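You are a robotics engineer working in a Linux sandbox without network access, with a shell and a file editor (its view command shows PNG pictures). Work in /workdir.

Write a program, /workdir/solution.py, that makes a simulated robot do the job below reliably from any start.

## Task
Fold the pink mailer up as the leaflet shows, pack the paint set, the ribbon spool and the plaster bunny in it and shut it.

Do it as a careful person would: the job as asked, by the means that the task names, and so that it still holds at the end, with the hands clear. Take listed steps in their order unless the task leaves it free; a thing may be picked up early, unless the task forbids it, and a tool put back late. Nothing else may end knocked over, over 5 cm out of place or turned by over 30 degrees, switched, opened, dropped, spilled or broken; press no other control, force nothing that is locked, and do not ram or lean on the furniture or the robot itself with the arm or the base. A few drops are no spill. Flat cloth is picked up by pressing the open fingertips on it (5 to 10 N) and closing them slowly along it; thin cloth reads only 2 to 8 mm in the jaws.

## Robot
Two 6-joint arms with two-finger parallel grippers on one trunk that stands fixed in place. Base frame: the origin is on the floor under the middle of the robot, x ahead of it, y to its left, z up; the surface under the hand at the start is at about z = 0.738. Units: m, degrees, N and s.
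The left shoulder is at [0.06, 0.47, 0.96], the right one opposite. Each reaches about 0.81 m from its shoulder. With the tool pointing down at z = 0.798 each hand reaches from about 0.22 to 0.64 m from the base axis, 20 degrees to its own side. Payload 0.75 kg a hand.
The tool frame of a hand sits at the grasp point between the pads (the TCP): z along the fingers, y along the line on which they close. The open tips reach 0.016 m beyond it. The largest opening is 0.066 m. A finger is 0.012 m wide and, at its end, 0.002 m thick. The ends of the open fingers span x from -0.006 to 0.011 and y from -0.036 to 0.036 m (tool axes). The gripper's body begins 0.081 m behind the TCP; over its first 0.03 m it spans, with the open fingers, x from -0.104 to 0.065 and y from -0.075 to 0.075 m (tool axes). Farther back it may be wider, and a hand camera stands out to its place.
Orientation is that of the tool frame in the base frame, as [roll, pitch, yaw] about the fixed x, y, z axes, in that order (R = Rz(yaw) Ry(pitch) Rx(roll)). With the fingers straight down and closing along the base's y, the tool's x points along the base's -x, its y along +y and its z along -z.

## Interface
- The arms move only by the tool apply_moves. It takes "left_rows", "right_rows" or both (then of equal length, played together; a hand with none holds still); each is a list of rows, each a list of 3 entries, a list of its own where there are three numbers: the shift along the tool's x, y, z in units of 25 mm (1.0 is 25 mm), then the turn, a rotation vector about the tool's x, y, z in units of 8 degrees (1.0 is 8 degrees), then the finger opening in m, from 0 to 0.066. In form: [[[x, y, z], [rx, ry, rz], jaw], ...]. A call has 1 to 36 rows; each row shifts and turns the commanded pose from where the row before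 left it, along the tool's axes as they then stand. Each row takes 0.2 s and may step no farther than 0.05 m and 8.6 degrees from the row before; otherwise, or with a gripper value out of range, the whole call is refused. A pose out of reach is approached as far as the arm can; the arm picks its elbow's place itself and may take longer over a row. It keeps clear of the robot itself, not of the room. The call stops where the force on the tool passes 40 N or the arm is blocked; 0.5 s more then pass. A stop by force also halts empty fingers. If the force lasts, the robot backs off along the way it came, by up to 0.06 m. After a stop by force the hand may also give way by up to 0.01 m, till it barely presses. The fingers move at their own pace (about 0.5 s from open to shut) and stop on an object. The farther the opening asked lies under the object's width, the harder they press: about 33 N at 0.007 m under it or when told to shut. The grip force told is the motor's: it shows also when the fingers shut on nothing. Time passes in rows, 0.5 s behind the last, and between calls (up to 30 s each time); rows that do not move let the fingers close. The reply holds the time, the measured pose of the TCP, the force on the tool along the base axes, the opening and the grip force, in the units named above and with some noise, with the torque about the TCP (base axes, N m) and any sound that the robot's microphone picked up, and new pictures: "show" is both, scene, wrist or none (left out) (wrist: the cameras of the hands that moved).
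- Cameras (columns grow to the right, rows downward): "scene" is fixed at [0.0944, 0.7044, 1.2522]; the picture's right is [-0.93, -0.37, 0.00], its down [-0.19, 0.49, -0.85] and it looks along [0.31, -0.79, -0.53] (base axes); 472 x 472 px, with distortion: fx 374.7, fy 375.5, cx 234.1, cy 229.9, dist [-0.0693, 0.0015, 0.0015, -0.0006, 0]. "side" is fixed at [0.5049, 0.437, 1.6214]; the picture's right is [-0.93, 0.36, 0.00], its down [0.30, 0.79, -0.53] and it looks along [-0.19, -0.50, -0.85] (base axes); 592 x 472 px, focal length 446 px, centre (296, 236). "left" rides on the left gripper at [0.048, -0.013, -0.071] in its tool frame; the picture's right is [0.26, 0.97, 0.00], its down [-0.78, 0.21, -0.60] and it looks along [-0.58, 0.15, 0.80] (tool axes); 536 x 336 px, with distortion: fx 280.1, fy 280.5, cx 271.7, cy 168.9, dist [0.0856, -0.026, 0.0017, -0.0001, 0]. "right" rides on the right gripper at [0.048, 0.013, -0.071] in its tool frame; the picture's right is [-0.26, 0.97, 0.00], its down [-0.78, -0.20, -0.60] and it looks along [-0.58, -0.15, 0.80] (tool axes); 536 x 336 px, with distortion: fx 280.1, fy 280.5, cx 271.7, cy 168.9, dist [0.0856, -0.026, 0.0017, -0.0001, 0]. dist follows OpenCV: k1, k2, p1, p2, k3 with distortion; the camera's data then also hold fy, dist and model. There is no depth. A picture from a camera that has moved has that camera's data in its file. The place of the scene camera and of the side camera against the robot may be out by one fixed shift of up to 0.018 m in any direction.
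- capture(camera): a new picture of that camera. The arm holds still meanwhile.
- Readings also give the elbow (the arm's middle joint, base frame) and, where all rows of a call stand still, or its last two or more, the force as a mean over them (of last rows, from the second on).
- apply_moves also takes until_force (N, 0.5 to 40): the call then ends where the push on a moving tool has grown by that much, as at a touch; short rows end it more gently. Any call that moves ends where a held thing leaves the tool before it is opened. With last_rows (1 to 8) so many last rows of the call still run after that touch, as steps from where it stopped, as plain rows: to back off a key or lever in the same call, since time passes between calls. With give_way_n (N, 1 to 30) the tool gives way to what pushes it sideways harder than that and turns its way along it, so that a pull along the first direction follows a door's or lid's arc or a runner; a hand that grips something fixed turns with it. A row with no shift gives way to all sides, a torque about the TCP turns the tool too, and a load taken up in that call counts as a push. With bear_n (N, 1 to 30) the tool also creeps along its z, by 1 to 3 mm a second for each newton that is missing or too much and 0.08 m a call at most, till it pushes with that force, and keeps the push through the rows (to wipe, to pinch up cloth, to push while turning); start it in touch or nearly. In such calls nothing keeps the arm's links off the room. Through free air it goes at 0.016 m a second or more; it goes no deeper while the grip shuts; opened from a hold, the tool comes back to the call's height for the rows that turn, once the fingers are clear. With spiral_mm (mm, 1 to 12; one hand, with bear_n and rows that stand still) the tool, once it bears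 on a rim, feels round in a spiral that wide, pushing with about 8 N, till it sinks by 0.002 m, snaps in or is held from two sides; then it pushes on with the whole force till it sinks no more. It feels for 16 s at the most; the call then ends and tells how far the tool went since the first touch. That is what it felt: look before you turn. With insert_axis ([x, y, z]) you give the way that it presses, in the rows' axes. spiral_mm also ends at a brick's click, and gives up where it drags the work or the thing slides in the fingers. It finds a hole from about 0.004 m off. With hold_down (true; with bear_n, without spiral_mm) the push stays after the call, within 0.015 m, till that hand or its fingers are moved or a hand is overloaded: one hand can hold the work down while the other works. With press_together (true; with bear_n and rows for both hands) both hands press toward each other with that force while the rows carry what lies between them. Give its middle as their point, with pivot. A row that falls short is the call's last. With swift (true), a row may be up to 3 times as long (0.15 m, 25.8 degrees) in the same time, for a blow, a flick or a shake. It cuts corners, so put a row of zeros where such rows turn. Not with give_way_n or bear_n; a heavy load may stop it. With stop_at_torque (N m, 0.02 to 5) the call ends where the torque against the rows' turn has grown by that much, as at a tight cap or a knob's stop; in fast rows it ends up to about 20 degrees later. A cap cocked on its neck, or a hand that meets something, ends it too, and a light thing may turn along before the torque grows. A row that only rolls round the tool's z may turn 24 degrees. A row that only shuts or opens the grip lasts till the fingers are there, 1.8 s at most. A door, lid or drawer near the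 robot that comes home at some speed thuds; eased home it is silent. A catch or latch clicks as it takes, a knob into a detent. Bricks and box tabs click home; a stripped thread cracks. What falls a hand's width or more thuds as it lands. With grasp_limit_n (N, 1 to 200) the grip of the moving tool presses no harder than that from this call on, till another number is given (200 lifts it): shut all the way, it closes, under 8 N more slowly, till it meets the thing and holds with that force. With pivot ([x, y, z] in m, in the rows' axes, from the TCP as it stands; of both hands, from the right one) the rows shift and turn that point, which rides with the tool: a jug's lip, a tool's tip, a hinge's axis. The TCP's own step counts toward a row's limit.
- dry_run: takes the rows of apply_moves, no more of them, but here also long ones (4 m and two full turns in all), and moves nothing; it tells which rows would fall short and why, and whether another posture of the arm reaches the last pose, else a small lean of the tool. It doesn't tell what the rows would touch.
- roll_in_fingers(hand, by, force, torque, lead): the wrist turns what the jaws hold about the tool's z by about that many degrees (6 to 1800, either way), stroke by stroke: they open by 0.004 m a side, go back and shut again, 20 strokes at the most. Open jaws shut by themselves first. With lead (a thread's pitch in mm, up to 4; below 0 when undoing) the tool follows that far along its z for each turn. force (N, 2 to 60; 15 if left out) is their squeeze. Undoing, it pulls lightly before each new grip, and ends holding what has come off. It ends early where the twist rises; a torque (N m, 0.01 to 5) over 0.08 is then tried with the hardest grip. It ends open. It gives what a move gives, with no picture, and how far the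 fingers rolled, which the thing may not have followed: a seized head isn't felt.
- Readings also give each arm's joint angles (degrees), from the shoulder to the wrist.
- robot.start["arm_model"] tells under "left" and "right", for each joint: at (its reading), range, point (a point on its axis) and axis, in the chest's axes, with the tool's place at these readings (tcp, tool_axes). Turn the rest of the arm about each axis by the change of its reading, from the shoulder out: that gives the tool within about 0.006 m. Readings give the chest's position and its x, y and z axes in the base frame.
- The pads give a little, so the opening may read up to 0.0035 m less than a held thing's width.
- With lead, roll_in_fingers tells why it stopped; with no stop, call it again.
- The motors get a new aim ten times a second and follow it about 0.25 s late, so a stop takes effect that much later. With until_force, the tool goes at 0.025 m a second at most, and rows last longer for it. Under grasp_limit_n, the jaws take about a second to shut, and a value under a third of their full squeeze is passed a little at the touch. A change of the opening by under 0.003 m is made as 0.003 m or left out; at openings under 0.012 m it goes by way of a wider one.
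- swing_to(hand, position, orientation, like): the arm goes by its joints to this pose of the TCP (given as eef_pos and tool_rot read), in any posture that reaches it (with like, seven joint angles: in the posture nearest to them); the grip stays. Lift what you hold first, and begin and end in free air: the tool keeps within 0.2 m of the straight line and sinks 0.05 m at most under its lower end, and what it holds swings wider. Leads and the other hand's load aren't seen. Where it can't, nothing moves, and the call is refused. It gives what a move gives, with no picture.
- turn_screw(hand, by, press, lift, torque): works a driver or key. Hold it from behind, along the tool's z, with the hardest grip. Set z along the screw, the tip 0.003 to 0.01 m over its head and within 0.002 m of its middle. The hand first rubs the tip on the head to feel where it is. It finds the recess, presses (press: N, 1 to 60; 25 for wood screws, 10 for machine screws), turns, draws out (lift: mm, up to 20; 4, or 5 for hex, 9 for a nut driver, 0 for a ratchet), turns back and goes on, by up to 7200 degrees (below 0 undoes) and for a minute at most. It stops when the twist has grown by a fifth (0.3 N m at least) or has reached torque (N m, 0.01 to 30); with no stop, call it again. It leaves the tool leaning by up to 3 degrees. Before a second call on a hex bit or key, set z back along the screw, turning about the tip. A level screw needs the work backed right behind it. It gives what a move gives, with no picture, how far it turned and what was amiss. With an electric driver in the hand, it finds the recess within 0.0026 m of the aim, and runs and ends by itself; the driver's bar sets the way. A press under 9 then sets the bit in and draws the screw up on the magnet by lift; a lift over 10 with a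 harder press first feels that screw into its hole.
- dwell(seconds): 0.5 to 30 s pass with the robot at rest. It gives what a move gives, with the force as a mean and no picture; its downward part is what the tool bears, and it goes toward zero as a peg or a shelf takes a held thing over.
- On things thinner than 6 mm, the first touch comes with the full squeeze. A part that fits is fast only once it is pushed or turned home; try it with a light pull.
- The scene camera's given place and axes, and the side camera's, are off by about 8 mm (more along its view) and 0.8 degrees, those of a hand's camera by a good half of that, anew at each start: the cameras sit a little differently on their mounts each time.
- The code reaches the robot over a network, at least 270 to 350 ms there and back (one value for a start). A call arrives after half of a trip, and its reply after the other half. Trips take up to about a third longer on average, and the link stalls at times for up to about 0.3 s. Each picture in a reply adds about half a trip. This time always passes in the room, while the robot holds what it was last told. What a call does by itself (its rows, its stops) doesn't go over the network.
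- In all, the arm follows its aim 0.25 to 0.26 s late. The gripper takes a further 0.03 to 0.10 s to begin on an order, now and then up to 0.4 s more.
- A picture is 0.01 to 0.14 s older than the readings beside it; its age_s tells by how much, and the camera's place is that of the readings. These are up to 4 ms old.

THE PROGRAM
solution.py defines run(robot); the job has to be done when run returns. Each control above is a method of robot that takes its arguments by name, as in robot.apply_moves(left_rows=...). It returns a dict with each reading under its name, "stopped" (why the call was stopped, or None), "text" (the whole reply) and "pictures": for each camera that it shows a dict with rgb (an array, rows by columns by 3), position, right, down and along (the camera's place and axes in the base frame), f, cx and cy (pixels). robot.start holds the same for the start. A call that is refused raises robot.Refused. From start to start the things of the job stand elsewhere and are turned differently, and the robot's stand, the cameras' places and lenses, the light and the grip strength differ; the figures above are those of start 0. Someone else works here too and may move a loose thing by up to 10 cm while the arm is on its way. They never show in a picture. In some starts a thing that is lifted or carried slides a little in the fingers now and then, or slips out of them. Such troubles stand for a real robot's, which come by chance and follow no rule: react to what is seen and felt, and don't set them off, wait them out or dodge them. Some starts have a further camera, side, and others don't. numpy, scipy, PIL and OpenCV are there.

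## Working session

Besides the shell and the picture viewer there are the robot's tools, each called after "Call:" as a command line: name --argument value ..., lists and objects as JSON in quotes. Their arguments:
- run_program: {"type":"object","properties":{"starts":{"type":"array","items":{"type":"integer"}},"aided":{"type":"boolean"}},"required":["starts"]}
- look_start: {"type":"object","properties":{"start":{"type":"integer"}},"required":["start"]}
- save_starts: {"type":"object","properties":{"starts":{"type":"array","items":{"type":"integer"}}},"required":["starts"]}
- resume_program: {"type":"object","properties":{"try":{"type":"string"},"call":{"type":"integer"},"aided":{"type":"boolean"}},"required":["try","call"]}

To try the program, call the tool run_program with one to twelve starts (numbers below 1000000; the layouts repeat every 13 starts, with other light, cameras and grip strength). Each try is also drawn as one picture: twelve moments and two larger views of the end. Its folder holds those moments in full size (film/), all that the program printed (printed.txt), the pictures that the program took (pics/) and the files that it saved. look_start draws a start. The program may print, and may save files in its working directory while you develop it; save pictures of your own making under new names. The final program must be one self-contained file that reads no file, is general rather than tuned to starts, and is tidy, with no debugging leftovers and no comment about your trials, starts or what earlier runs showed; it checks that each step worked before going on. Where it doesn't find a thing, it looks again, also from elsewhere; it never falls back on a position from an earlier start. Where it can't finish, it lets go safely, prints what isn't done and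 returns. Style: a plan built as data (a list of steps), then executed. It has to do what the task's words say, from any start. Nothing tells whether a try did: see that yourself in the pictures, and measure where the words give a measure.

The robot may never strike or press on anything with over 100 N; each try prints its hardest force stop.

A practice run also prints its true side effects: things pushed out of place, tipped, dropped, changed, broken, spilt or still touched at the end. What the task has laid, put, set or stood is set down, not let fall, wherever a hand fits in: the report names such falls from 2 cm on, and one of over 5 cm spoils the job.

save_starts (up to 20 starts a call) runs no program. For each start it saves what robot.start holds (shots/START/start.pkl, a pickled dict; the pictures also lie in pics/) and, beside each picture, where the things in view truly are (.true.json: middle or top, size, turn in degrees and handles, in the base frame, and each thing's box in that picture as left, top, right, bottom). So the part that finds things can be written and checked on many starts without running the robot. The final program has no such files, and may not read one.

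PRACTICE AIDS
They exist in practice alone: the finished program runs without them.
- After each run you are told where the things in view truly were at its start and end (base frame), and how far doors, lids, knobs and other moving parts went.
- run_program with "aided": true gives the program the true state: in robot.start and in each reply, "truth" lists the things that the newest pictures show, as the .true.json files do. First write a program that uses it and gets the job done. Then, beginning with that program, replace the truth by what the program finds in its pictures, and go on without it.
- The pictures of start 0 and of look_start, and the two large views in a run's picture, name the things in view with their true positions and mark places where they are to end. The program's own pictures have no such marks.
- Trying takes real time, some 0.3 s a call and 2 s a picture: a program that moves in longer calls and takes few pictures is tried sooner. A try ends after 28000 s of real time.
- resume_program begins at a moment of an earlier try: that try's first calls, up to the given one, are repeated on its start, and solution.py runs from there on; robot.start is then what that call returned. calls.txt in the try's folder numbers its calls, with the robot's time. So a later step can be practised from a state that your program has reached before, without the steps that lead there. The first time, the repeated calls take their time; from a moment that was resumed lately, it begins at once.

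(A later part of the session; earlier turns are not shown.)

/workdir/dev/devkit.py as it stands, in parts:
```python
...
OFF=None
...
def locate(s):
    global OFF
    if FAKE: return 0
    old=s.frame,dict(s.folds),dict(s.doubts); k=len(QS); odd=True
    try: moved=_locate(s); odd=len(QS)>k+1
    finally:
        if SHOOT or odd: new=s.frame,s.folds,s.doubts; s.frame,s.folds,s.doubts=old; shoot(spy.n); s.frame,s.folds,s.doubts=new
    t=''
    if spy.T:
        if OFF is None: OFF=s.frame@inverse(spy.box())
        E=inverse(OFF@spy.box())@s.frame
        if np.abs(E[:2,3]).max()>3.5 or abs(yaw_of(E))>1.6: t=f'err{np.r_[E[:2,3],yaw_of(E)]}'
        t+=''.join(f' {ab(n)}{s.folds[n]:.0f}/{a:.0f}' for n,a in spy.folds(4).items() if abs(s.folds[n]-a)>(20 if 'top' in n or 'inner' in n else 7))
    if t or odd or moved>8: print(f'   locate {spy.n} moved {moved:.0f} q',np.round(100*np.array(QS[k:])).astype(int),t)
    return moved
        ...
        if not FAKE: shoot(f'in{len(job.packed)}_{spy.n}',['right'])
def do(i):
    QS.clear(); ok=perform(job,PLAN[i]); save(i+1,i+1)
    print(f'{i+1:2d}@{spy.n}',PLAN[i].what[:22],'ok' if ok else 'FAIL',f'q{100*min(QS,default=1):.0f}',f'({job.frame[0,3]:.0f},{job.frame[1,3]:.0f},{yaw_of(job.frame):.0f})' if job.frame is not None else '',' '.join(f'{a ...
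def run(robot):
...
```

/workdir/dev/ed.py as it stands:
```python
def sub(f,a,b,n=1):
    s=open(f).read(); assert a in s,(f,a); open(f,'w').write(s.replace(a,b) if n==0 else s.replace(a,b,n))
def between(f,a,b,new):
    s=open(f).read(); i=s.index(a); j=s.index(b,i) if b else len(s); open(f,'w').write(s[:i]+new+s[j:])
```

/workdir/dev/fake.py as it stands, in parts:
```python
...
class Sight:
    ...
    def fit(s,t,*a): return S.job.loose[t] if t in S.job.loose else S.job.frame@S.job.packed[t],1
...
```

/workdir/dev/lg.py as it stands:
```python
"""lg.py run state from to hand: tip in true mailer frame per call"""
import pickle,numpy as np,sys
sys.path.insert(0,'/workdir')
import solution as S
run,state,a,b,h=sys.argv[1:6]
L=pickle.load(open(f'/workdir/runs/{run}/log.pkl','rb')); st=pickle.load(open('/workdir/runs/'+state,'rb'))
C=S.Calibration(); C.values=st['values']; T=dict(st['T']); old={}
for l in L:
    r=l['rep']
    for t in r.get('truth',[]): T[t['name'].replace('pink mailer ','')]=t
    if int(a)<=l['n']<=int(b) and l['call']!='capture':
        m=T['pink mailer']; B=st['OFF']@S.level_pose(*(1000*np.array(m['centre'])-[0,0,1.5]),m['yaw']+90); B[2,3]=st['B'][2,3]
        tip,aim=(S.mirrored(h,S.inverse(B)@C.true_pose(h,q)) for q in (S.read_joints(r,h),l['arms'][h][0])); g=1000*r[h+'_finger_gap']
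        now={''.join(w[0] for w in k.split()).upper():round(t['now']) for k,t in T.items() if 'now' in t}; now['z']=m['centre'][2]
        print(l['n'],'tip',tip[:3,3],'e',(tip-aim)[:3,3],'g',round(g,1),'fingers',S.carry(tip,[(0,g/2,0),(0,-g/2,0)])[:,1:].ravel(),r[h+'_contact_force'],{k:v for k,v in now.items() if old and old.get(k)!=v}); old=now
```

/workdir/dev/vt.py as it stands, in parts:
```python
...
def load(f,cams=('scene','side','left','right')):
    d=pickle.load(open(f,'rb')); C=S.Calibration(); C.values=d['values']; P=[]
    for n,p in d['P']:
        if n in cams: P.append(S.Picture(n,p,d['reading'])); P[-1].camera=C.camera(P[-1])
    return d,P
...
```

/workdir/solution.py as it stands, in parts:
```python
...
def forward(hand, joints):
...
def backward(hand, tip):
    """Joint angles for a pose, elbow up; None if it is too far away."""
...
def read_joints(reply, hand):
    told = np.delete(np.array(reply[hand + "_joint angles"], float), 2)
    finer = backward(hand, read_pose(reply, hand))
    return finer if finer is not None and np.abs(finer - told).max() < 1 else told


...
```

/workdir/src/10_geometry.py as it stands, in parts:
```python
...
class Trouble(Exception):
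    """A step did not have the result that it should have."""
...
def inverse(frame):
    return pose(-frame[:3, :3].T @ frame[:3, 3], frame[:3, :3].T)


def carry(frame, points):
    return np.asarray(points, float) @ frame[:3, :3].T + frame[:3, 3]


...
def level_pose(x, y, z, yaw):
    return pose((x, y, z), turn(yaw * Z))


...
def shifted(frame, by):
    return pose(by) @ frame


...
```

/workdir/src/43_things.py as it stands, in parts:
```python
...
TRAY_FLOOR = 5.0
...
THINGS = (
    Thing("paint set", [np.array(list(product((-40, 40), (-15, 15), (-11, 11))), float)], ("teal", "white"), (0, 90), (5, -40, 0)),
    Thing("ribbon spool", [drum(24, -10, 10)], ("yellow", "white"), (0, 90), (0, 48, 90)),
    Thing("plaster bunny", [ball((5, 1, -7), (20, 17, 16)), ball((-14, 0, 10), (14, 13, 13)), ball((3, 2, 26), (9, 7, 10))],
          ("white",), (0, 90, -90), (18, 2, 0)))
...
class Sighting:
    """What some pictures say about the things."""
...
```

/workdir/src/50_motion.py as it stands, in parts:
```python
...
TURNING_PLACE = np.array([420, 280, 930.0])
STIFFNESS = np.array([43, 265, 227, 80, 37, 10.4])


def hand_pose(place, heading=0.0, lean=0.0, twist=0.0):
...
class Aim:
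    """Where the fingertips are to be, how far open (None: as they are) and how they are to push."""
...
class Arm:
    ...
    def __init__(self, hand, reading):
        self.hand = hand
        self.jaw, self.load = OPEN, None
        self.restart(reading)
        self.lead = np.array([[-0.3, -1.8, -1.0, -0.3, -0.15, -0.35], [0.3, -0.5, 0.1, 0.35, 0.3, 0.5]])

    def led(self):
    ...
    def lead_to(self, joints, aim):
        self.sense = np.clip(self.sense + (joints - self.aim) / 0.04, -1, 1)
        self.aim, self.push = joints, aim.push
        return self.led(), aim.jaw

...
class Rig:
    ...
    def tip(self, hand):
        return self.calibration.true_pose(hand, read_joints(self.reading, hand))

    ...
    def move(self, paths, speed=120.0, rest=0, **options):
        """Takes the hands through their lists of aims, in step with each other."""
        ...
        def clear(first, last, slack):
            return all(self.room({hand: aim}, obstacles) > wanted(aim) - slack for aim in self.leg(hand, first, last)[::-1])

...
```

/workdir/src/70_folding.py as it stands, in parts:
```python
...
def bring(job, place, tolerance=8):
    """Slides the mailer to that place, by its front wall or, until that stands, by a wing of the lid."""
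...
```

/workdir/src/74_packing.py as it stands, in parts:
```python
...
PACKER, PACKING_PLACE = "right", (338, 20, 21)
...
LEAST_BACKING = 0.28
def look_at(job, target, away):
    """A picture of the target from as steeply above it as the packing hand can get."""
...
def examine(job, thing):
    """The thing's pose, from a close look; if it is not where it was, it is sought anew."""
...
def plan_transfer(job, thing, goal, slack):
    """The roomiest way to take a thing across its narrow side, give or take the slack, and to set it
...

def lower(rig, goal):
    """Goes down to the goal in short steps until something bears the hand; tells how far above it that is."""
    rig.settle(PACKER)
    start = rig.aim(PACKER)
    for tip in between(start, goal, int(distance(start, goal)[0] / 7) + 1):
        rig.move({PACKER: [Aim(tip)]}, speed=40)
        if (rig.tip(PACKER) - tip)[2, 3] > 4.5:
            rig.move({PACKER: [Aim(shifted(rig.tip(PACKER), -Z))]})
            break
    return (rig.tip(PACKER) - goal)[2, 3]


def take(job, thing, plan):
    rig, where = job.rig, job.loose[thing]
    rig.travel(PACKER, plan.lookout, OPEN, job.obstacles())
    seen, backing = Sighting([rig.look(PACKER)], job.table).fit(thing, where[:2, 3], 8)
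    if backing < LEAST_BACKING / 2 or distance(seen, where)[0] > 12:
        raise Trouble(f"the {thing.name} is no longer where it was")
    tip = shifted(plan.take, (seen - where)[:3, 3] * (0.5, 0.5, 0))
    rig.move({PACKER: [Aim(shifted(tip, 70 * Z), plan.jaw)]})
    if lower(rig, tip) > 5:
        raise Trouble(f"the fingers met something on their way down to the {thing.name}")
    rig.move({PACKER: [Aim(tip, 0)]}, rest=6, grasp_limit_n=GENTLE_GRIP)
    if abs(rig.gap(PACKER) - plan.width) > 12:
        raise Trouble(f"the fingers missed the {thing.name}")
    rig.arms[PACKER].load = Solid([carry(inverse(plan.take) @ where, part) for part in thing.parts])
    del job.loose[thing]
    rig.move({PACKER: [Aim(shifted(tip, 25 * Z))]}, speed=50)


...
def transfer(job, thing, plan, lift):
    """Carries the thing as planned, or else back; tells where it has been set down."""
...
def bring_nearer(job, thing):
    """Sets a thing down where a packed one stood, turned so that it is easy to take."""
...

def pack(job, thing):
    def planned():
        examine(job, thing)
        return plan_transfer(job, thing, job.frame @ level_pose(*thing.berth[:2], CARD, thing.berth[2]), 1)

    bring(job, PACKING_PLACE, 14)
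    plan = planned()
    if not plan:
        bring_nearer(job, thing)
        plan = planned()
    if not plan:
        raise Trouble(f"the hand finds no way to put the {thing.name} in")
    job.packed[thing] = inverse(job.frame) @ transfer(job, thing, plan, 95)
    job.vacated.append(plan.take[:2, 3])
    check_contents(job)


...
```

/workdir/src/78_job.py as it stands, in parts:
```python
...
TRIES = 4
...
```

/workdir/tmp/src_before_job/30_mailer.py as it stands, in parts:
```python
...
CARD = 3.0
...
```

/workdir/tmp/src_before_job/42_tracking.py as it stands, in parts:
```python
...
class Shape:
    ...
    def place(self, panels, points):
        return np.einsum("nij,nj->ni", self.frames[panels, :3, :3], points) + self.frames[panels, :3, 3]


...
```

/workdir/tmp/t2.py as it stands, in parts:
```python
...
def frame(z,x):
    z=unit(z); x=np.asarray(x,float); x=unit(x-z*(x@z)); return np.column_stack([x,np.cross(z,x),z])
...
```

Call:
resume_program --try "061_start9" --call 425 --aided true

```text
start 9: the program ran to its end; ended at 1680 s after 390 calls; force stops 0; side effects: none; picture: runs/063_start9/film.png
truly, at the start (base frame, m): pink mailer middle [0.335, -0.019, 0.742], turned -77.0 degrees; paint set middle [0.558, -0.388, 0.757], turned -171.0 degrees; pink mailer inside top [0.339, -0.018, 0.744], turned -77.0 degrees; ribbon spool middle [0.55, -0.318, 0.756], turned -174.0 degrees; plaster bunny middle [0.566, -0.468, 0.776], turned -84.0 degrees; pink mailer back wall middle [0.426, 0.001, 0.742], turned to -0.0 degrees (shut 90.0, open 0.0); pink mailer left outer wall middle [0.307, 0.106, 0.742], turned to -0.0 degrees (shut 90.0, open 0.0); pink mailer left back ear middle [0.4, 0.114, 0.742], turned to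 0.0 degrees (shut 90.0, open 0.0); pink mailer front wall middle [0.244, -0.04, 0.742], turned to 0.0 degrees (shut 90.0, open 0.0); pink mailer left wall top middle [0.299, 0.143, 0.742], turned to 0.0 degrees (shut 90.0, open 0.0); pink mailer left front ear middle [0.22, 0.074, 0.742], turned to -0.0 degrees (shut 90.0, open 0.0); pink mailer right outer wall middle [0.363, -0.144, 0.742], turned to -0.0 degrees (shut 90.0, open 0.0); pink mailer right back ear middle [0.45, -0.113, 0.742], turned to 0.0 degrees (shut 90.0, open 0.0); pink mailer lid middle [0.516, 0.021, 0.742], turned to -0.0 degrees (shut 90.0, open 0.0); pink mailer left inner wall middle [0.291, 0.179, 0.742], turned to 0.0 degrees (shut 90.0, open 0.0); pink mailer right front ear middle [0.27, -0.153, 0.742], turned to -0.0 degrees (shut 90.0, open 0.0)
truly, at the end (base frame, m): pink mailer middle [0.337, 0.024, 0.742], turned -68.0 degrees; paint set middle [0.357, -0.01, 0.755], turned -157.0 degrees; pink mailer inside top [0.34, 0.025, 0.744], turned -68.0 degrees; ribbon spool middle [0.317, 0.069, 0.754], turned -95.0 degrees; plaster bunny middle [0.567, -0.467, 0.776], turned -87.0 degrees; packing tray middle [0.558, -0.393, 0.747], turned -174.0 degrees; pink mailer left lid wing middle [0.394, 0.137, 0.863], turned to 84.8 degrees (shut 90.0, open 0.0); pink mailer tuck flap middle [0.473, 0.078, 0.9], turned to 78.0 degrees (shut 90.0, open 0.0); pink mailer left wall top middle [0.303, 0.108, 0.812], turned to 88.7 degrees (shut 90.0, open 0.0); pink mailer lid middle [0.437, 0.064, 0.841], turned to -59.2 degrees (shut 90.0, open 0.0); pink mailer left outer wall middle [0.302, 0.111, 0.777], turned to 89.6 degrees (shut 90.0, open 0.0); pink mailer back wall middle [0.391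, 0.046, 0.777], turned to 90.3 degrees (shut 90.0, open 0.0); pink mailer right lid wing middle [0.456, -0.019, 0.863], turned to 86.5 degrees (shut 90.0, open 0.0); pink mailer front wall middle [0.281, 0.002, 0.777], turned to 89.4 degrees (shut 90.0, open 0.0); pink mailer right wall top middle [0.37, -0.06, 0.812], turned to 87.6 degrees (shut 90.0, open 0.0); pink mailer right inner wall middle [0.368, -0.056, 0.778], turned to 91.8 degrees (shut 90.0, open 0.0)
truly, parts that move: pink mailer back wall turns from 90 (shut) to 0 (open) degrees: -0 at the start, -0 to 90.9 on the way, 90.3 at the end; pink mailer left outer wall turns from 90 (shut) to 0 (open) degrees: -0 at the start, -2.4 to 90.5 on the way, 89.6 at the end; pink mailer left back ear turns from 90 (shut) to 0 (open) degrees: 0 at the start, 0 to 90.1 on the way, 89.5 at the end; pink mailer front wall turns from 90 (shut) to 0 (open) degrees: 0 at the start, 0 to 90.3 on the way, 89.4 at the end; pink mailer left wall top turns from 90 (shut) to 0 (open) degrees: 0 at the start, -0.2 to 89.6 on the way, 88.7 at the end; pink mailer left front ear turns from 90 (shut) to 0 (open) degrees: -0 at the start, -0 to 90.1 on the way, 89.5 at the end; pink mailer right outer wall turns from 90 (shut) to 0 (open) degrees: -0 at the start, -0 to 90.4 on the way, 89.6 at the end; pink mailer right back ear turns from 90 (shut) to 0 (open) degrees: 0 at the start, 0 to 90 on the way, 89.5 at the end
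```

```bash
cd /workdir; ./outs | grep -v squee
```

```text
## 063_start9
STATE t off 875.2 877.3 425
454 l lock_ -27 -105 88 e -1 2 -2 g 12.2 @385,36,0 BW82 FW88 LBE87 LFE86 L-55 RBE90 RFE90 RIW121 RLW1 ROW90 RWT59 TF-1
456 l lock_ -27 -105 80 e 0 -5 0 g 6.4 @386,34,0 t2 RIW118 RWT62
457 r lock_ 30 90 48 e 3 5 -1 g 9.0 RIW112 RWT68
   ! 458 heard: click, click
458 r lock_ 30 90 48 e 3 5 -1 g 9.3 BW83 RIW100 RWT80
459 r lock_ 33 94 47 e -2 1 -1 g 20.5 BW88 RIW91 RWT89
460 l lock_ -57 -91 104 e 0 -2 0 g 12.2 @385,33,0 t0 L-56 RIW92 RWT88
11@469 roll the right wall in ok q93 (384,30,0) BW87 RIW91 ROW89 RWT94 | 
12@512 raise the left wall ok q93 (386,-38,0) LIW38 LOW31 LWT8 | @388,-36,1 LFE87 LIW35 LOW32 LWT10
536 r lock_ -27 -106 88 e -1 3 -1 g 12.2 @386,-32,1 LBE90 LFE90 LIW120 LOW90 LWT59
538 r lock_ -27 -106 80 e 0 -5 0 g 6.4 @387,-30,1 t2 LIW116 LWT64
   ! 539 heard: click, click
539 l lock_ 30 90 38 e 2 6 -2 g 9.3 @387,-30,0 BW89 FW89 LIW99 LWT82
540 l lock_ 32 96 36 e 0 4 -1 g 20.2 LIW90 LWT90
541 r lock_ -57 -91 104 e 0 3 -5 g 12.2 @386,-28,0 t0 LWT89
   locate 550 moved 10 q [95] 
13@550 roll the left wall in  ok q92 (385,-27,-0) BW88 LIW91 LOW90 LWT94 | @386,-25,0
   locate 589 moved 3 q [96]  RFE82/90
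14@589 fold the tuck flap ok q94 (357,18,1) L-55 TF79 | @358,20,1 BW90 LIW91 LLW-2 TF78
   locate 619 moved 0 q [95]  RFE81/90
15@619 fold the lid's left wi ok q95 (357,18,1) LLW87 L-59 | LLW85 L-60
   locate 624 moved 0 q [94]  LBE82/90 RBE82/90
   locate 633 moved 0 q [93]  LBE81/90 RBE82/90
   locate 652 moved 0 q [94]  LBE82/90 RFE78/90 RBE82/90
16@652 fold the lid's right w ok q93 (358,18,1) L-60 RLW87 | FW90 RLW86
   locate 658 moved 0 q [95]  RFE78/90 RBE82/90
   locate 665 moved 2 q [95]  RFE78/90 RBE82/90
   locate 670 moved 3 q [97]  RFE78/90 RBE82/90
   locate 680 moved 3 q [97]  RFE79/90
contents paint set [  7.9 -40.9  14. ] 0.71
   locate 726 moved 0 q [97]  RFE80/90
17@726 pack the paint set ok q95 (335,22,21)  | @337,24,22 FW89 L-59 PS(6,-39,14;1,t0)
contents paint set [  6.9 -40.8  14. ] 0.71
contents ribbon spool [-1.1 48.2 13. ] 0.68
   locate 772 moved 0 q [98]  RFE81/90
18@772 pack the ribbon spool ok q98 (336,22,21)  | RS(-2,49,14;63,t0)
   TROUBLE 805 run>do>perform>pack>transfer>put something is in the way of setting it down PB(14,3,128;-4,t0)
Trying to pack the plaster bunny: something is in the way of setting it down.
19@815 pack the plaster bunny FAIL q100 (336,22,21)  | 
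real 711s
```

```bash
cd /workdir; python3 dev/lg.py 063_start9 063_start9/state_18.pkl 773 815 right | cut -c1-130; ls runs/063_start9/pics | grep png | tail -8; ls runs/063_start9/film
```

```text
773 tip [ 17.1 547.9 128.4] e [1.1 0.1 0.3] g 63.7 fingers [559.5 128.6 536.3 128.3] [-11.0, -1.2, 1.0] {}
775 tip [ 23.9 572.4 109.5] e [1.5 2.3 1.5] g 63.7 fingers [580.6 109.8 564.2 109.1] [-12.4, 0.3, 0.7] {}
777 tip [ 31.3 539.5  83.4] e [ 1.6 -1.9  0.4] g 59.8 fingers [547.2  83.5 531.8  83.3] [2.4, 0.4, 2.6] {}
778 tip [ 30.8 541.1  82.8] e [ 1.1 -0.3 -0.2] g 59.8 fingers [548.7  82.9 533.4  82.7] [1.5, 1.4, 2.7] {}
779 tip [ 29.5 540.9  76.5] e [-0.2 -0.5  0.5] g 59.8 fingers [548.5  76.5 533.3  76.6] [0.2, 0.3, 2.2] {}
780 tip [ 29.7 541.2  69.8] e [ 0.  -0.2  0.8] g 59.8 fingers [548.8  69.8 533.6  69.7] [1.1, 1.4, 3.3] {}
781 tip [ 29.9 541.2  62.6] e [ 0.2 -0.2  0.6] g 59.8 fingers [548.8  62.5 533.6  62.6] [0.4, 1.4, 4.1] {}
782 tip [ 29.7 541.4  55.6] e [0.  0.  0.6] g 59.8 fingers [549.   55.5 533.8  55.6] [0.4, -0.4, 3.8] {}
783 tip [ 30.  541.4  48.9] e [0.3 0.1 0.9] g 59.8 fingers [549.   48.9 533.9  48.9] [1.2, 0.5, 4.1] {}
784 tip [ 30.5 541.7  41.9] e [0.8 0.3 0.9] g 59.8 fingers [549.3  41.9 534.1  41.9] [1.6, 1.0, 2.6] {}
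785 tip [ 30.5 541.7  34.6] e [0.8 0.3 0.6] g 59.8 fingers [549.3  34.6 534.1  34.7] [0.3, -0.1, 3.2] {}
786 tip [ 30.2 542.   27.9] e [0.5 0.6 0.9] g 59.8 fingers [549.6  27.9 534.4  27.9] [2.0, 0.0, 2.5] {}
787 tip [ 30.2 542.   21.2] e [0.6 0.6 1.2] g 59.8 fingers [549.6  21.2 534.4  21.2] [1.7, -0.6, 4.1] {}
788 tip [ 30.4 542.1  14.2] e [0.7 0.7 1.2] g 59.8 fingers [549.7  14.2 534.5  14.2] [1.8, 0.0, 3.0] {}
789 tip [ 27.7 541.5  10.8] e [-2.   0.2 -2.2] g 34.6 fingers [545.9  10.6 537.2  10.9] [-7.6, 0.8, 2.6] {}
790 tip [ 30.5 543.1  36.9] e [ 0.8  1.8 -1.1] g 34.6 fingers [547.5  36.9 538.8  36.9] [0.5, 1.0, -5.2] {}
791 tip [ 19.2   0.2 104.8] e [ 1.8  3.3 -1.2] g 34.6 fingers [-17.1 104.7  17.5 104.9] [-7.8, -16.7, -0.7] {}
792 tip [ 20.8  -3.4 105.2] e [ 3.4 -0.3 -0.8] g 34.6 fingers [-20.7 105.2  13.9 105.1] [3.3, 5.0, 1.2] {}
793 tip [16.2 -1.1 99.5] e [-1.2  2.  -6.5] g 34.6 fingers [-18.4  99.4  16.2  99.6] [10.8, 19.4, -3.4] {}
794 tip [ 15.6  -1.5 101.7] e [-1.8  1.5 -4.3] g 34.6 fingers [-18.8 101.6  15.8 101.9] [5.6, 8.6, -3.8] {}
795 tip [17.1 -3.7 99.1] e [-0.2 -0.6  0. ] g 34.6 fingers [-21.   99.1  13.6  99.1] [-1.7, -4.4, 1.5] {}
796 tip [18.6 -4.7 96. ] e [ 1.2 -1.6  3.8] g 34.6 fingers [-22.   96.   12.6  95.9] [0.1, 1.9, 2.4] {}
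797 tip [18.8 -5.  89.2] e [ 1.4 -1.9  4. ] g 34.6 fingers [-22.3  89.2  12.3  89.1] [1.6, 0.4, 2.8] {}
798 tip [18.6 -4.5 82.1] e [ 1.2 -1.4  3.8] g 34.6 fingers [-21.8  82.2  12.8  82. ] [0.0, 0.6, 3.7] {}
799 tip [18.9 -4.8 74.3] e [ 1.5 -1.7  2.9] g 34.6 fingers [-22.1  74.4  12.5  74.2] [1.9, 1.6, 2.6] {}
800 tip [18.7 -5.  68.2] e [ 1.3 -1.9  3.8] g 34.6 fingers [-22.3  68.3  12.3  68.1] [1.0, 2.3, 2.3] {}
801 tip [18.9 -5.2 61.2] e [ 1.5 -2.2  3.7] g 34.6 fingers [-22.5  61.3  12.1  61.1] [1.0, 1.6, 2.1] {}
802 tip [18.2 -4.7 53.5] e [ 0.8 -1.6  2.9] g 34.6 fingers [-22.   53.5  12.6  53.5] [-1.8, -3.2, 2.4] {}
803 tip [18.8 -5.  48.2] e [ 1.4 -1.9  4.6] g 34.6 fingers [-22.3  48.3  12.3  48.1] [1.0, 0.2, 3.1] {}
804 tip [18.7 -5.1 46.6] e [-0.1 -0.1 -0.6] g 34.6 fingers [-22.4  46.7  12.2  46.5] [0.4, 0.1, -4.3] {}
805 tip [ 16.4  -3.7 104. ] e [-0.9 -0.6 -2. ] g 34.6 fingers [-21.  104.   13.6 104. ] [-0.2, 1.4, -5.4] {}
806 tip [ 30.6 541.8  42. ] e [0.5 0.7 4. ] g 34.6 fingers [546.2  42.1 537.3  41.8] [-11.0, -1.3, 1.6] {}
807 tip [ 30.9 540.1  39.5] e [ 0.8 -0.9  1.5] g 34.6 fingers [544.5  39.5 535.7  39.5] [-10.5, -0.8, 1.7] {}
808 tip [ 31.1 540.2  39.2] e [ 1.1 -0.8  1.2] g 34.6 fingers [544.6  39.2 535.8  39.2] [-7.9, 0.1, 2.7] {}
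809 tip [ 30.4 540.9  38.1] e [ 0.4 -0.2  0.1] g 34.6 fingers [545.3  38.1 536.5  38. ] [-4.0, 1.3, 0.9] {}
810 tip [ 30.5 541.7  31. ] e [ 0.4  0.6 -0.3] g 34.6 fingers [546.   31.  537.3  31. ] [-4.6, 0.1, 2.1] {}
811 tip [ 31.3 542.7  25.1] e [1.2 1.7 0.6] g 34.6 fingers [547.1  25.1 538.4  25. ] [-2.0, 0.1, 3.6] {}
812 tip [ 32.  543.3  19.5] e [1.9 2.2 1.7] g 34.6 fingers [547.6  19.6 538.9  19.4] [0.4, 1.4, 2.8] {}
813 tip [ 31.9 543.3  12. ] e [1.8 2.2 1. ] g 34.6 fingers [547.6  12.1 538.9  11.9] [1.5, 1.0, 3.2] {}
814 tip [ 31.5 542.7  10.9] e [ 1.4  1.6 -0.1] g 42.6 fingers [548.   11.  537.3  10.8] [-3.7, -0.3, 2.4] {}
815 tip [ 30.8 542.5  99. ] e [0.7 1.4 3. ] g 42.6 fingers [547.8  99.1 537.2  98.9] [0.7, -0.6, -5.0] {}
786_right.png
822_right.png
825_scene.png
826_side.png
827_left.png
828_right.png
830_right.png
832_right.png
00_877s.png
01_951s.png
02_1011s.png
03_1070s.png
04_1096s.png
05_1180s.png
06_1257s.png
07_1328s.png
08_1401s.png
09_1423s.png
10_1522s.png
11_1680s.png
```

View /workdir/runs/063_start9/film.png

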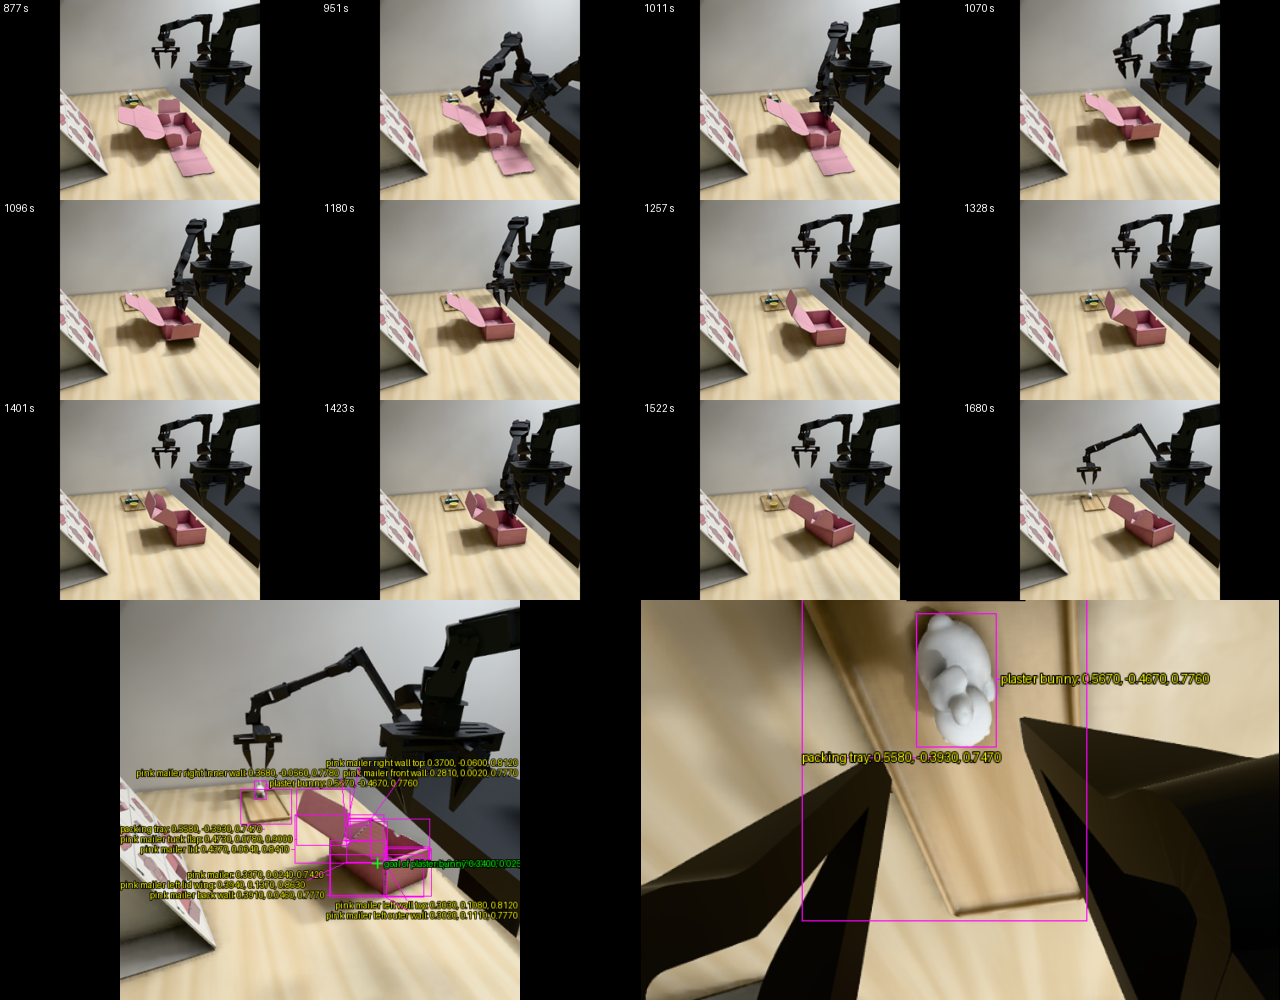

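```bash
cd /workdir && python3 - <<'E'
import pickle,numpy as np,glob
import solution as S
np.set_printoptions(precision=2,suppress=True,linewidth=200)
for run,stf in (('061_start9','061_start9/state_10.pkl'),('061_start6','061_start6/state_10.pkl'),('063_start9','063_start9/state_19.pkl')):
    L=[l for l in pickle.load(open(f'runs/{run}/log.pkl','rb')) if l['call']!='capture']; st=pickle.load(open('runs/'+stf,'rb'))
    print(run,[st['arms'][h]['lead'] for h in S.HANDS])
    def err(l,h): return np.round(S.forward(h,S.read_joints(l['rep'],h))[:3,3]-S.forward(h,l['arms'][h][0])[:3,3],1)
    i=1
    while i<len(L):
        if 'settle' in L[i]['where']:
            j=i
            while j<len(L) and 'settle' in L[j]['where']: j+=1
            h=[h for h in S.HANDS if not np.allclose(L[i]['arms'][h][2],L[i-1]['arms'][h][2])]
            if h: h=h[0]; print('  ',L[i]['n'],h[0],[w for w in L[i]['where'] if w not in('settle','send')][-1],*[err(l,h) for l in L[i-1:j]])
            i=j
        else: i+=1
for l in L:
    if 790<=l['n']<=797:
        r=l['rep']; aim,sense,cmd=l['arms']['right']; q=S.read_joints(r,'right'); print(l['n'],'aim-q',aim-q,'cmd-q',S.backward('right',cmd)-q,'sense',sense)
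E
```

```text
061_start9 [array([[-0.27, -1.72, -0.85,  0.07,  0.15, -0.07],
       [ 0.24, -0.21, -0.34, -0.22, -0.04,  0.62]]), array([[-0.35, -1.8 , -0.51, -0.  , -0.05, -0.39],
       [ 0.06, -0.63,  0.16,  0.24,  0.2 , -0.16]])]
   68 l hook [-2.9  1.8 -2.7] [-0.4  0.9 -1.4] [ 0.6 -0.8 -0.7]
   127 r hold_down [-1.4  1.7  0.3] [-0.5 -0.  -1. ]
   187 r hold_down [-0.9  1.4  0.7] [-1.7  0.7 -0.8] [-0.7 -0.3 -0.5]
   196 l hook [ 1.3 -0.6  1.9] [-0.9  1.  -1.1] [ 1.  -0.7  2.1] [ 0.8 -1.   1.5]
   215 r hold_down [-1.5 -1.  -1.2] [ 0.7  0.4 -0.3]
   404 r raise_side_wall [3.  0.9 2.4] [ 1.1 -0.2  0.4]
   454 l lock_tabs [-1.1  2.7 -1.9] [ 0.5  1.4 -1.2] [ 0.   0.3 -0.9]
061_start6 [array([[-0.5 , -1.71, -0.92, -0.2 , -0.32, -0.47],
       [ 0.3 , -0.42,  0.23,  0.12,  0.14,  0.66]]), array([[-0.43, -2.39, -0.56, -0.17, -0.49,  0.02],
       [ 0.3 , -0.63,  0.29, -0.06, -0.29,  0.06]])]
   61 r hold_down [-3.9  0.8 -2.2] [-3.1 -1.  -5.2] [-2.  -0.1 -1.8] [ 0.3  0.2 -0.5]
   103 r hold_down [ 2.2  0.6 -0.2] [3.7 0.7 1.8] [ 1.8 -0.4  0.5] [ 0.5 -0.4  0. ]
   210 l hook [-2.  -1.4 -0.3] [-1.  -2.2  1.1] [-0.5  0.1 -0.7]
   233 r hold_down [-0.8  4.   1. ] [-3.4 -0.8 -2.4] [-2.5  0.  -2.4] [-1.6 -0.2 -1.2]
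   423 r raise_side_wall [-0.6  0.2  2.3] [-1.3  0.1 -0.4]
   473 l lock_tabs [ 1.  -0.3 -1.6] [ 0.8 -0.9 -2. ] [-0.3  0.5 -1.6] [-0.4 -0.4 -1.7]
063_start9 [array([[-0.3 , -1.77, -0.76, -0.64, -0.27,  0.18],
       [ 0.19, -0.27,  0.12,  0.14, -0.22,  0.59]]), array([[-0.35, -2.35, -1.01,  0.06,  0.27, -0.49],
       [ 0.21, -0.38, -0.63,  0.18,  0.53,  0.34]])]
   455 l lock_tabs [-0.8  1.7 -2.1] [-0.1  0.6 -1.3]
   491 l raise_side_wall [0.8 0.2 2.1] [0.6 0.2 0.6]
   537 r lock_tabs [-0.9 -2.7 -1.6] [-0.  -0.6 -0.8]
   626 l hold_down [ 2.2  1.8 -1.1] [ 1.4 -1.5  0.4] [-2.5  0.5 -0.9] [-1.2 -0.3 -0.4]
   686 r lower [-1.6  0.7  0.6] [ 0.8  0.2 -0. ]
   701 r lower [ 1.1 -1.9 -0.8] [-0.8  2.1 -0.6] [-1.6 -3.1 -5.4] [-0.1 -0.4  0.2]
   733 r lower [0.2 2.3 0.9] [-1.   0.3  0.4]
   748 r lower [-0.6 -2.6 -3.3] [-1.1 -1.2 -3.3] [-0.4 -0.1 -1.1]
   778 r lower [0.8 2.4 0.4] [ 0.9  0.7 -0.2]
   792 r lower [ 3.  -2.4 -1.2] [ 3.   1.6 -0.8] [-0.4 -2.3 -6.5] [-1.1 -2.1 -4.3]
   807 r lower [ 0.7 -0.5  4. ] [0.4 1.2 1.5] [0.7 1.2 1.2] [0.3 0.3 0.1]
790 aim-q [ 0.07 -0.34  0.41  0.22 -0.05  0.12] cmd-q [-0.2  -2.28 -0.78  0.15  0.18  0.03] sense [-1. -1. -1. -1.  1. -1.]
791 aim-q [ 0.27 -0.08 -0.08  0.26 -0.04  0.63] cmd-q [ 0.23 -0.67 -1.27  0.2   0.19  0.61] sense [ 1.  1. -1. -1.  1.  1.]
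792 aim-q [ 0.11 -0.44  0.67  0.21  0.24 -0.12] cmd-q [ 0.26 -1.08 -0.57  0.29  0.45  0.28] sense [ 1.  1. -1.  1.  1.  1.]
793 aim-q [ 0.09 -0.27 -0.71 -0.04  0.38 -0.14] cmd-q [ 0.32 -2.21 -0.89  0.19  0.75 -0.23] sense [ 1. -1.  1.  1.  1. -1.]
794 aim-q [ 0.02 -0.31 -0.21 -0.03 -0.22 -0.1 ] cmd-q [ 0.31 -2.44 -1.04  0.17  0.42 -0.29] sense [ 1. -1. -1.  1.  1. -1.]
795 aim-q [-0.08 -0.09  0.19  0.04 -0.11  0.27] cmd-q [ 0.23 -1.04 -0.41  0.22  0.15  0.01] sense [ 1.  1.  1.  1. -1. -1.]
796 aim-q [-0.07  0.09  0.55  0.07 -0.16  0.26] cmd-q [ 0.23 -0.85 -0.05  0.24  0.1  -0.  ] sense [ 1.  1.  1.  1. -1. -1.]
797 aim-q [-0.09  0.02  0.71  0.07 -0.26  0.22] cmd-q [ 0.21 -0.92  0.11  0.25  0.01 -0.05] sense [ 1.  1.  1.  1. -1. -1.]
```

```bash
cd /workdir && python3 - <<'E'
import pickle,numpy as np,glob
import solution as S
np.set_printoptions(precision=2,suppress=True,linewidth=200)
for runs in (['061_start9','063_start9'],['061_start6'],['054_start0'],['054_start11']):
  for h in S.HANDS:
    D=[];Sn=[];Q=[];M=[]
    for run in runs:
        L=[l for l in pickle.load(open(f'runs/{run}/log.pkl','rb')) if l['call']!='capture']
        for p,l in zip(L,L[1:]):
            if l['call']=='apply_moves' and 'travel' in l['where'] and not l['rep']['stopped']:
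                aim,sense,cmd=l['arms'][h]; m=aim-p['arms'][h][0]
                if np.abs(m).max()>3 and aim[4]>30:
                    D.append(S.backward(h,cmd)-S.read_joints(l['rep'],h)); Sn.append(sense); Q.append(aim)
    D,Sn=np.array(D),np.array(Sn)
    print(runs[0],h[0],len(D),*[f'| {np.median(D[Sn[:,j]==-1,j]):.2f}~{np.std(D[Sn[:,j]==-1,j]):.2f} {np.median(D[Sn[:,j]==1,j]):.2f}~{np.std(D[Sn[:,j]==1,j]):.2f}' for j in range(6)])
E
```

```text
061_start9 l 33 | -0.17~0.12 0.35~0.16 | -1.29~0.15 -0.14~0.21 | -0.89~0.34 -0.02~0.29 | -0.17~0.20 0.22~0.48 | -0.10~0.35 -0.19~0.36 | -0.30~0.39 0.38~0.25
061_start9 r 47 | -0.19~0.12 0.18~0.08 | -1.41~0.76 -0.39~0.19 | -1.15~0.42 -0.20~0.76 | -0.17~0.18 0.16~0.99 | 0.07~0.12 0.46~0.45 | -0.12~0.34 0.50~0.18
061_start6 l 21 | -0.43~0.11 0.03~0.32 | -1.48~0.38 -0.34~0.23 | -0.86~0.31 0.15~0.22 | 0.08~0.42 0.20~0.53 | 0.04~0.33 -0.11~0.36 | -0.60~0.51 0.10~0.32
061_start6 r 22 | -0.20~0.09 0.25~0.11 | -1.49~1.08 -0.46~0.43 | -0.96~0.43 0.11~2.09 | -0.13~3.16 0.11~0.64 | -0.22~0.42 0.19~0.31 | -0.36~0.64 0.42~0.21Traceback (most recent call last):
  File "<stdin>", line 10, in <module>
KeyError: 'where'
```

```bash
cd /workdir && python3 - <<'E'
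import sys; sys.path.insert(0,'dev')
from ed import *
sub('src/50_motion.py','''        self.lead = np.array([[-0.3, -1.8, -1.0, -0.3, -0.15, -0.35], [0.3, -0.5, 0.1, 0.35, 0.3, 0.5]])
''','''        self.lead = USUAL_LEAD.copy()
''')
sub('src/50_motion.py','''STIFFNESS = np.array([43, 265, 227, 80, 37, 10.4])
''','''STIFFNESS = np.array([43, 265, 227, 80, 37, 10.4])
USUAL_LEAD = np.array([[-0.27, -1.75, -1.0, -0.2, -0.1, -0.35], [0.25, -0.45, 0.05, 0.25, 0.22, 0.45]])
''')
sub('src/50_motion.py','''        self.aim, self.push = joints, aim.push
''','''        self.lead = USUAL_LEAD + (self.lead - USUAL_LEAD) * np.exp(-np.abs(joints - self.aim).max() / 60)
        self.aim, self.push = joints, aim.push
''')
between('src/74_packing.py','def lower(rig, goal):','def take(','''def lower(rig, goal):
    """Steers down to the goal in short steps until something bears the hand; tells how far above it that is."""
    lags = []
    while True:
        off = (rig.tip(PACKER) - goal)[:3, 3]
        if off[2] < 1:
            return off[2]
        if len(lags) > 3 and lags[-1] > min(lags[-4:]) + 4.5:
            rig.move({PACKER: [Aim(rig.tip(PACKER))]})
            return off[2]
        step = (*np.clip(-0.4 * off[:2], -1, 1), -np.clip(off[2], 2, 7))
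        rig.move({PACKER: [Aim(shifted(rig.aim(PACKER), step))]}, speed=40)
        lags.append((rig.tip(PACKER) - rig.aim(PACKER))[2, 3])


''')
sub('src/74_packing.py','rig.move({PACKER: [Aim(tip, 0)]}, rest=6','rig.move({PACKER: [Aim(rig.aim(PACKER), 0)]}, rest=6')
between('src/74_packing.py','def pack(job, thing):',None,'''def stow(job, thing):
    def planned():
        examine(job, thing)
        return plan_transfer(job, thing, job.frame @ level_pose(*thing.berth[:2], CARD, thing.berth[2]), 1)

    plan = planned()
    if not plan:
        bring_nearer(job, thing)
        plan = planned()
    if not plan:
        raise Trouble(f"the hand finds no way to put the {thing.name} in")
    job.packed[thing] = inverse(job.frame) @ transfer(job, thing, plan, 95)
    job.vacated.append(plan.take[:2, 3])


def check_contents(job):
    """Looks into the mailer: all that has been put in must lie clear of where the lid's flap and wings go."""
    sighting = Sighting([look_at(job, job.frame[:3, 3], 290)], job.table + CARD - TRAY_FLOOR)
    for thing, where in list(job.packed.items()):
        seen, backing = sighting.fit(thing, (job.frame @ where)[:2, 3], 8)
        job.packed[thing] = inverse(job.frame) @ seen
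        u, v, _ = carry(job.packed[thing], thing.points).T
        if backing < LEAST_BACKING or u.min() < -52 or u.max() > 62 or np.abs(v).max() > 81:
            del job.packed[thing]
            raise Trouble(f"the {thing.name} does not lie well in the mailer")


def pack(job, last):
    """Puts that thing in, and before it any earlier one that has not stayed in its place."""
    bring(job, PACKING_PLACE, 14)
    for thing in THINGS[:THINGS.index(last) + 1]:
        if thing not in job.packed:
            stow(job, thing)
    check_contents(job)
''')
sub('dev/devkit.py','def do(i):','''_fit=Sighting.fit; BK=[]
def sfit(s,t,*a):
    w,b=_fit(s,t,*a); f=sys._getframe(1).f_code.co_name; e=''
    if t.name in spy.T and OFF is not None and spy.n-spy.seen[t.name]<2: e='e%.0f'%np.linalg.norm((w[:3,3]-carry(OFF,1000*np.array(spy.T[t.name]['centre'])))[:2])
    BK.append(f'{f[0]}:{t.name[-5:-3]}{100*b:.0f}{e}'); return w,b
Sighting.fit=sfit
def do(i):''')
sub('dev/devkit.py','QS.clear(); ok=','QS.clear(); BK.clear(); ok=')
sub('dev/devkit.py',"for n in sorted(job.handled)),'|'","for n in sorted(job.handled)),*BK[-12:],'|'")
sub('dev/devkit.py',"(20 if 'top' in n or 'inner' in n else 7))","(20 if 'top' in n or 'inner' in n or 'ear' in n and a>89 else 7))")
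E
cat > dev/exp.py <<'E'
STATE='061_*/state_10.pkl'; TRIES=1; VERBOSE=('shut_lid',)
E
./mk; Q=1 python3 dev/fake.py 9 11 21
```

```text
layout 9 calls 287 real 10s
PLAN paint set lean 0.0 [10. 45. 77. -2. 56.  1.] [58. 53. 63. -2. 63. 37.]
PLAN ribbon spool lean 8.0 [ 17.  42.  85.   2.  44. 158.] [ 63.  60.  49.   5.  65. 129.]
PLAN plaster bunny lean 0.0 [  2.  45.  78.  -2.  56. -95.] [  61.   60.   47.   -2.   71. -140.]
```

Call:
resume_program --try "061_start9" --call 425 --aided true

```text
start 9: the program ran to its end; ended at 1785 s after 453 calls; force stops 0; side effects: none; picture: runs/064_start9/film.png
truly, at the start (base frame, m): pink mailer middle [0.335, -0.019, 0.742], turned -77.0 degrees; paint set middle [0.558, -0.388, 0.757], turned -171.0 degrees; pink mailer inside top [0.339, -0.018, 0.744], turned -77.0 degrees; ribbon spool middle [0.55, -0.318, 0.756], turned -174.0 degrees; plaster bunny middle [0.566, -0.468, 0.776], turned -84.0 degrees; pink mailer back wall middle [0.426, 0.001, 0.742], turned to -0.0 degrees (shut 90.0, open 0.0); pink mailer left outer wall middle [0.307, 0.106, 0.742], turned to -0.0 degrees (shut 90.0, open 0.0); pink mailer left back ear middle [0.4, 0.114, 0.742], turned to 0.0 degrees (shut 90.0, open 0.0); pink mailer front wall middle [0.244, -0.04, 0.742], turned to 0.0 degrees (shut 90.0, open 0.0); pink mailer left wall top middle [0.299, 0.143, 0.742], turned to 0.0 degrees (shut 90.0, open 0.0); pink mailer left front ear middle [0.22, 0.074, 0.742], turned to -0.0 degrees (shut 90.0, open 0.0); pink mailer right outer wall middle [0.363, -0.144, 0.742], turned to -0.0 degrees (shut 90.0, open 0.0); pink mailer right back ear middle [0.45, -0.113, 0.742], turned to 0.0 degrees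 (shut 90.0, open 0.0); pink mailer lid middle [0.516, 0.021, 0.742], turned to -0.0 degrees (shut 90.0, open 0.0); pink mailer left inner wall middle [0.291, 0.179, 0.742], turned to 0.0 degrees (shut 90.0, open 0.0); pink mailer right front ear middle [0.27, -0.153, 0.742], turned to -0.0 degrees (shut 90.0, open 0.0)
truly, at the end (base frame, m): pink mailer left wall top middle [0.359, 0.156, 0.812], turned to 86.7 degrees (shut 90.0, open 0.0); pink mailer left lid wing middle [0.361, 0.149, 0.783], turned to 89.2 degrees (shut 90.0, open 0.0); pink mailer left outer wall middle [0.358, 0.159, 0.777], turned to 89.6 degrees (shut 90.0, open 0.0); pink mailer left inner wall middle [0.36, 0.152, 0.778], turned to 92.7 degrees (shut 90.0, open 0.0); pink mailer lid middle [0.378, 0.068, 0.809], turned to 91.2 degrees (shut 90.0, open 0.0); pink mailer back wall middle [0.435, 0.08, 0.777], turned to 91.1 degrees (shut 90.0, open 0.0); pink mailer right wall top middle [0.397, -0.02, 0.812], turned to 88.3 degrees (shut 90.0, open 0.0); pink mailer tuck flap middle [0.323, 0.056, 0.776], turned to 88.4 degrees (shut 90.0, open 0.0); pink mailer front wall middle [0.32, 0.055, 0.777], turned to 89.3 degrees (shut 90.0, open 0.0); packing tray middle [0.558, -0.393, 0.747], turned -174.0 degrees; pink mailer right outer wall middle [0.397, -0.023, 0.777], turned to 89.6 degrees (shut 90.0, open 0.0); pink mailer right lid wing middle [0.396, -0.012, 0.783], turned to 89.2 degrees (shut 90.0, open 0.0); pink mailer right inner wall middle [0.396, -0.016, 0.778], turned to 91.1 degrees (shut 90.0, open 0.0)
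truly, parts that move: pink mailer back wall turns from 90 (shut) to 0 (open) degrees: -0 at the start, -0 to 91.1 on the way, 91.1 at the end; pink mailer left outer wall turns from 90 (shut) to 0 (open) degrees: -0 at the start, -2.6 to 90.5 on the way, 89.6 at the end; pink mailer left back ear turns from 90 (shut) to 0 (open) degrees: 0 at the start, 0 to 90.1 on the way, 89.5 at the end; pink mailer front wall turns from 90 (shut) to 0 (open) degrees: 0 at the start, 0 to 90.2 on the way, 89.3 at the end; pink mailer left wall top turns from 90 (shut) to 0 (open) degrees: 0 at the start, -0.1 to 87.9 on the way, 86.7 at the end; pink mailer left front ear turns from 90 (shut) to 0 (open) degrees: -0 at the start, -0 to 90.1 on the way, 89.5 at the end; pink mailer right outer wall turns from 90 (shut) to 0 (open) degrees: -0 at the start, -0 to 90.4 on the way, 89.6 at the end; pink mailer right back ear turns from 90 (shut) to 0 (open) degrees: 0 at the start, 0 to 90 on the way, 89.5 at the end
```

```bash
cd /workdir; ./outs
```

```text
## 064_start9
STATE t off 875.2 877.3 425
   ! 458 heard: click, click
11@469 roll the right wall in ok q93 (385,30,1) BW87 RIW90 ROW88 RWT91 | @386,32,2 BW88 FW88 LBE87 LFE86 L-56 RBE90 RFE90 RIW91 RLW1 ROW90 RWT89 TF-1
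12@512 raise the left wall ok q93 (386,-36,0) LIW38 LOW31 LWT7 | @387,-33,1 LFE87 LIW36 LOW32 LWT8 RWT88
   ! 541 heard: click, click
13@552 roll the left wall in  ok q92 (389,-28,0) BW88 LIW91 LOW90 LWT92 | @390,-26,1 BW89 FW89 LBE90 LFE90 LIW92 LOW90 LWT87
14@591 fold the tuck flap ok q94 (358,18,0) L-55 TF77 | @359,20,1 BW90 LLW-2 L-57 TF77
15@624 fold the lid's left wi ok q95 (359,19,0) LLW88 L-59 | @359,21,1 LIW93 LLW86 L-61
16@657 fold the lid's right w ok q92 (359,19,0) L-60 RLW88 | FW90 L-60 RLW88
17@727 pack the paint set ok q94 (337,23,20)  e:t 76e2 t:t 75e3 c:t 71e2 | @338,25,21 FW89 L-58 PS(9,-39,14;0,t0)
18@767 pack the ribbon spool ok q95 (337,24,20)  e:sp71e3 t:sp71e3 c:t 72e0 c:sp55e2 | RS(-0,49,14;75,t0)
19@808 pack the plaster bunny ok q96 (337,23,20)  e:bu76e2 t:bu69e1 c:t 62e1 c:sp61e1 c:bu62e2 | PS(9,-44,14;-1,t0) RS(-2,53,14;75,t0) PB(18,3,34;-1,t0)
20@854 raise the lid ok q93 (371,60,13) L9 | @372,62,13 BW91 L8 PS(8,-44,14;0,t0) RS(-4,54,14;76,t0) PB(17,3,34;1,t0)
860 l shut_ 30 25 170 e 0 1 1 g 65.9 
861 l shut_ 30 25 168 e -1 1 -2 g 49.0 @372,62,14 L10 TF91 PS(8,-44,14;-1,t0) RS(-4,55,14;75,t0) PB(17,3,34;0,t0)
862 l shut_ 14 25 155 e -4 0 -1 g 40.6 L24 TF108
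863 l shut_ 2 25 143 e -5 1 0 g 35.8 @375,64,13 LLW87 L34 TF112 PS(7,-45,14;-1,t0) RS(-4,54,14;75,t0) PB(17,2,34;0,t0)
864 l shut_ -8 25 131 e -3 0 2 g 33.3 @376,63,13 LLW88 L43 TF117 PS(7,-44,14;-1,t0) RS(-4,55,14;75,t0) PB(17,3,34;0,t0)
865 l shut_ -17 25 119 e -3 1 1 g 33.3 @379,64,12 L53 TF114 PS(6,-44,14;0,t0) RS(-6,54,14;76,t0) PB(15,3,34;1,t0)
866 l shut_ -25 25 104 e -2 0 0 g 33.3 @380,65,12 LLW89 L62 RLW89 TF112 RS(-7,55,14;76,t0)
867 l shut_ -31 25 89 e -1 0 1 g 37.1 @381,65,12 L71 TF104 PS(6,-45,14;0,t0) RS(-6,54,14;76,t0) PB(15,2,34;1,t0)
868 l shut_ -46 25 100 e 1 1 1 g 60.2 @380,66,12 TF103 PS(5,-44,14;0,t0) RS(-7,56,14;76,t0) PB(14,3,34;1,t0)
869 l shut_ -52 25 72 e 2 1 1 g 60.2 @379,66,12 L90 TF90 PS(6,-44,14;0,t0) PB(15,3,34;1,t0)
870 l shut_ -52 25 72 e 0 2 -1 g 60.8 @378,67,12 L91 TF88 PS(6,-45,14;0,t0)
871 l shut_ -51 27 71 e 0 1 0 g 60.2 PS(6,-44,14;0,t0)
872 l shut_ -52 28 81 e 1 -1 3 g 60.2 @378,68,12 PS(6,-45,14;0,t0)
873 l shut_ -51 27 144 e 0 -1 1 g 60.2 
   locate 878 moved 8 q [98] 
21@878 shut the lid ok q95 (377,66,12) L91 TF85 | 
real 886s
```

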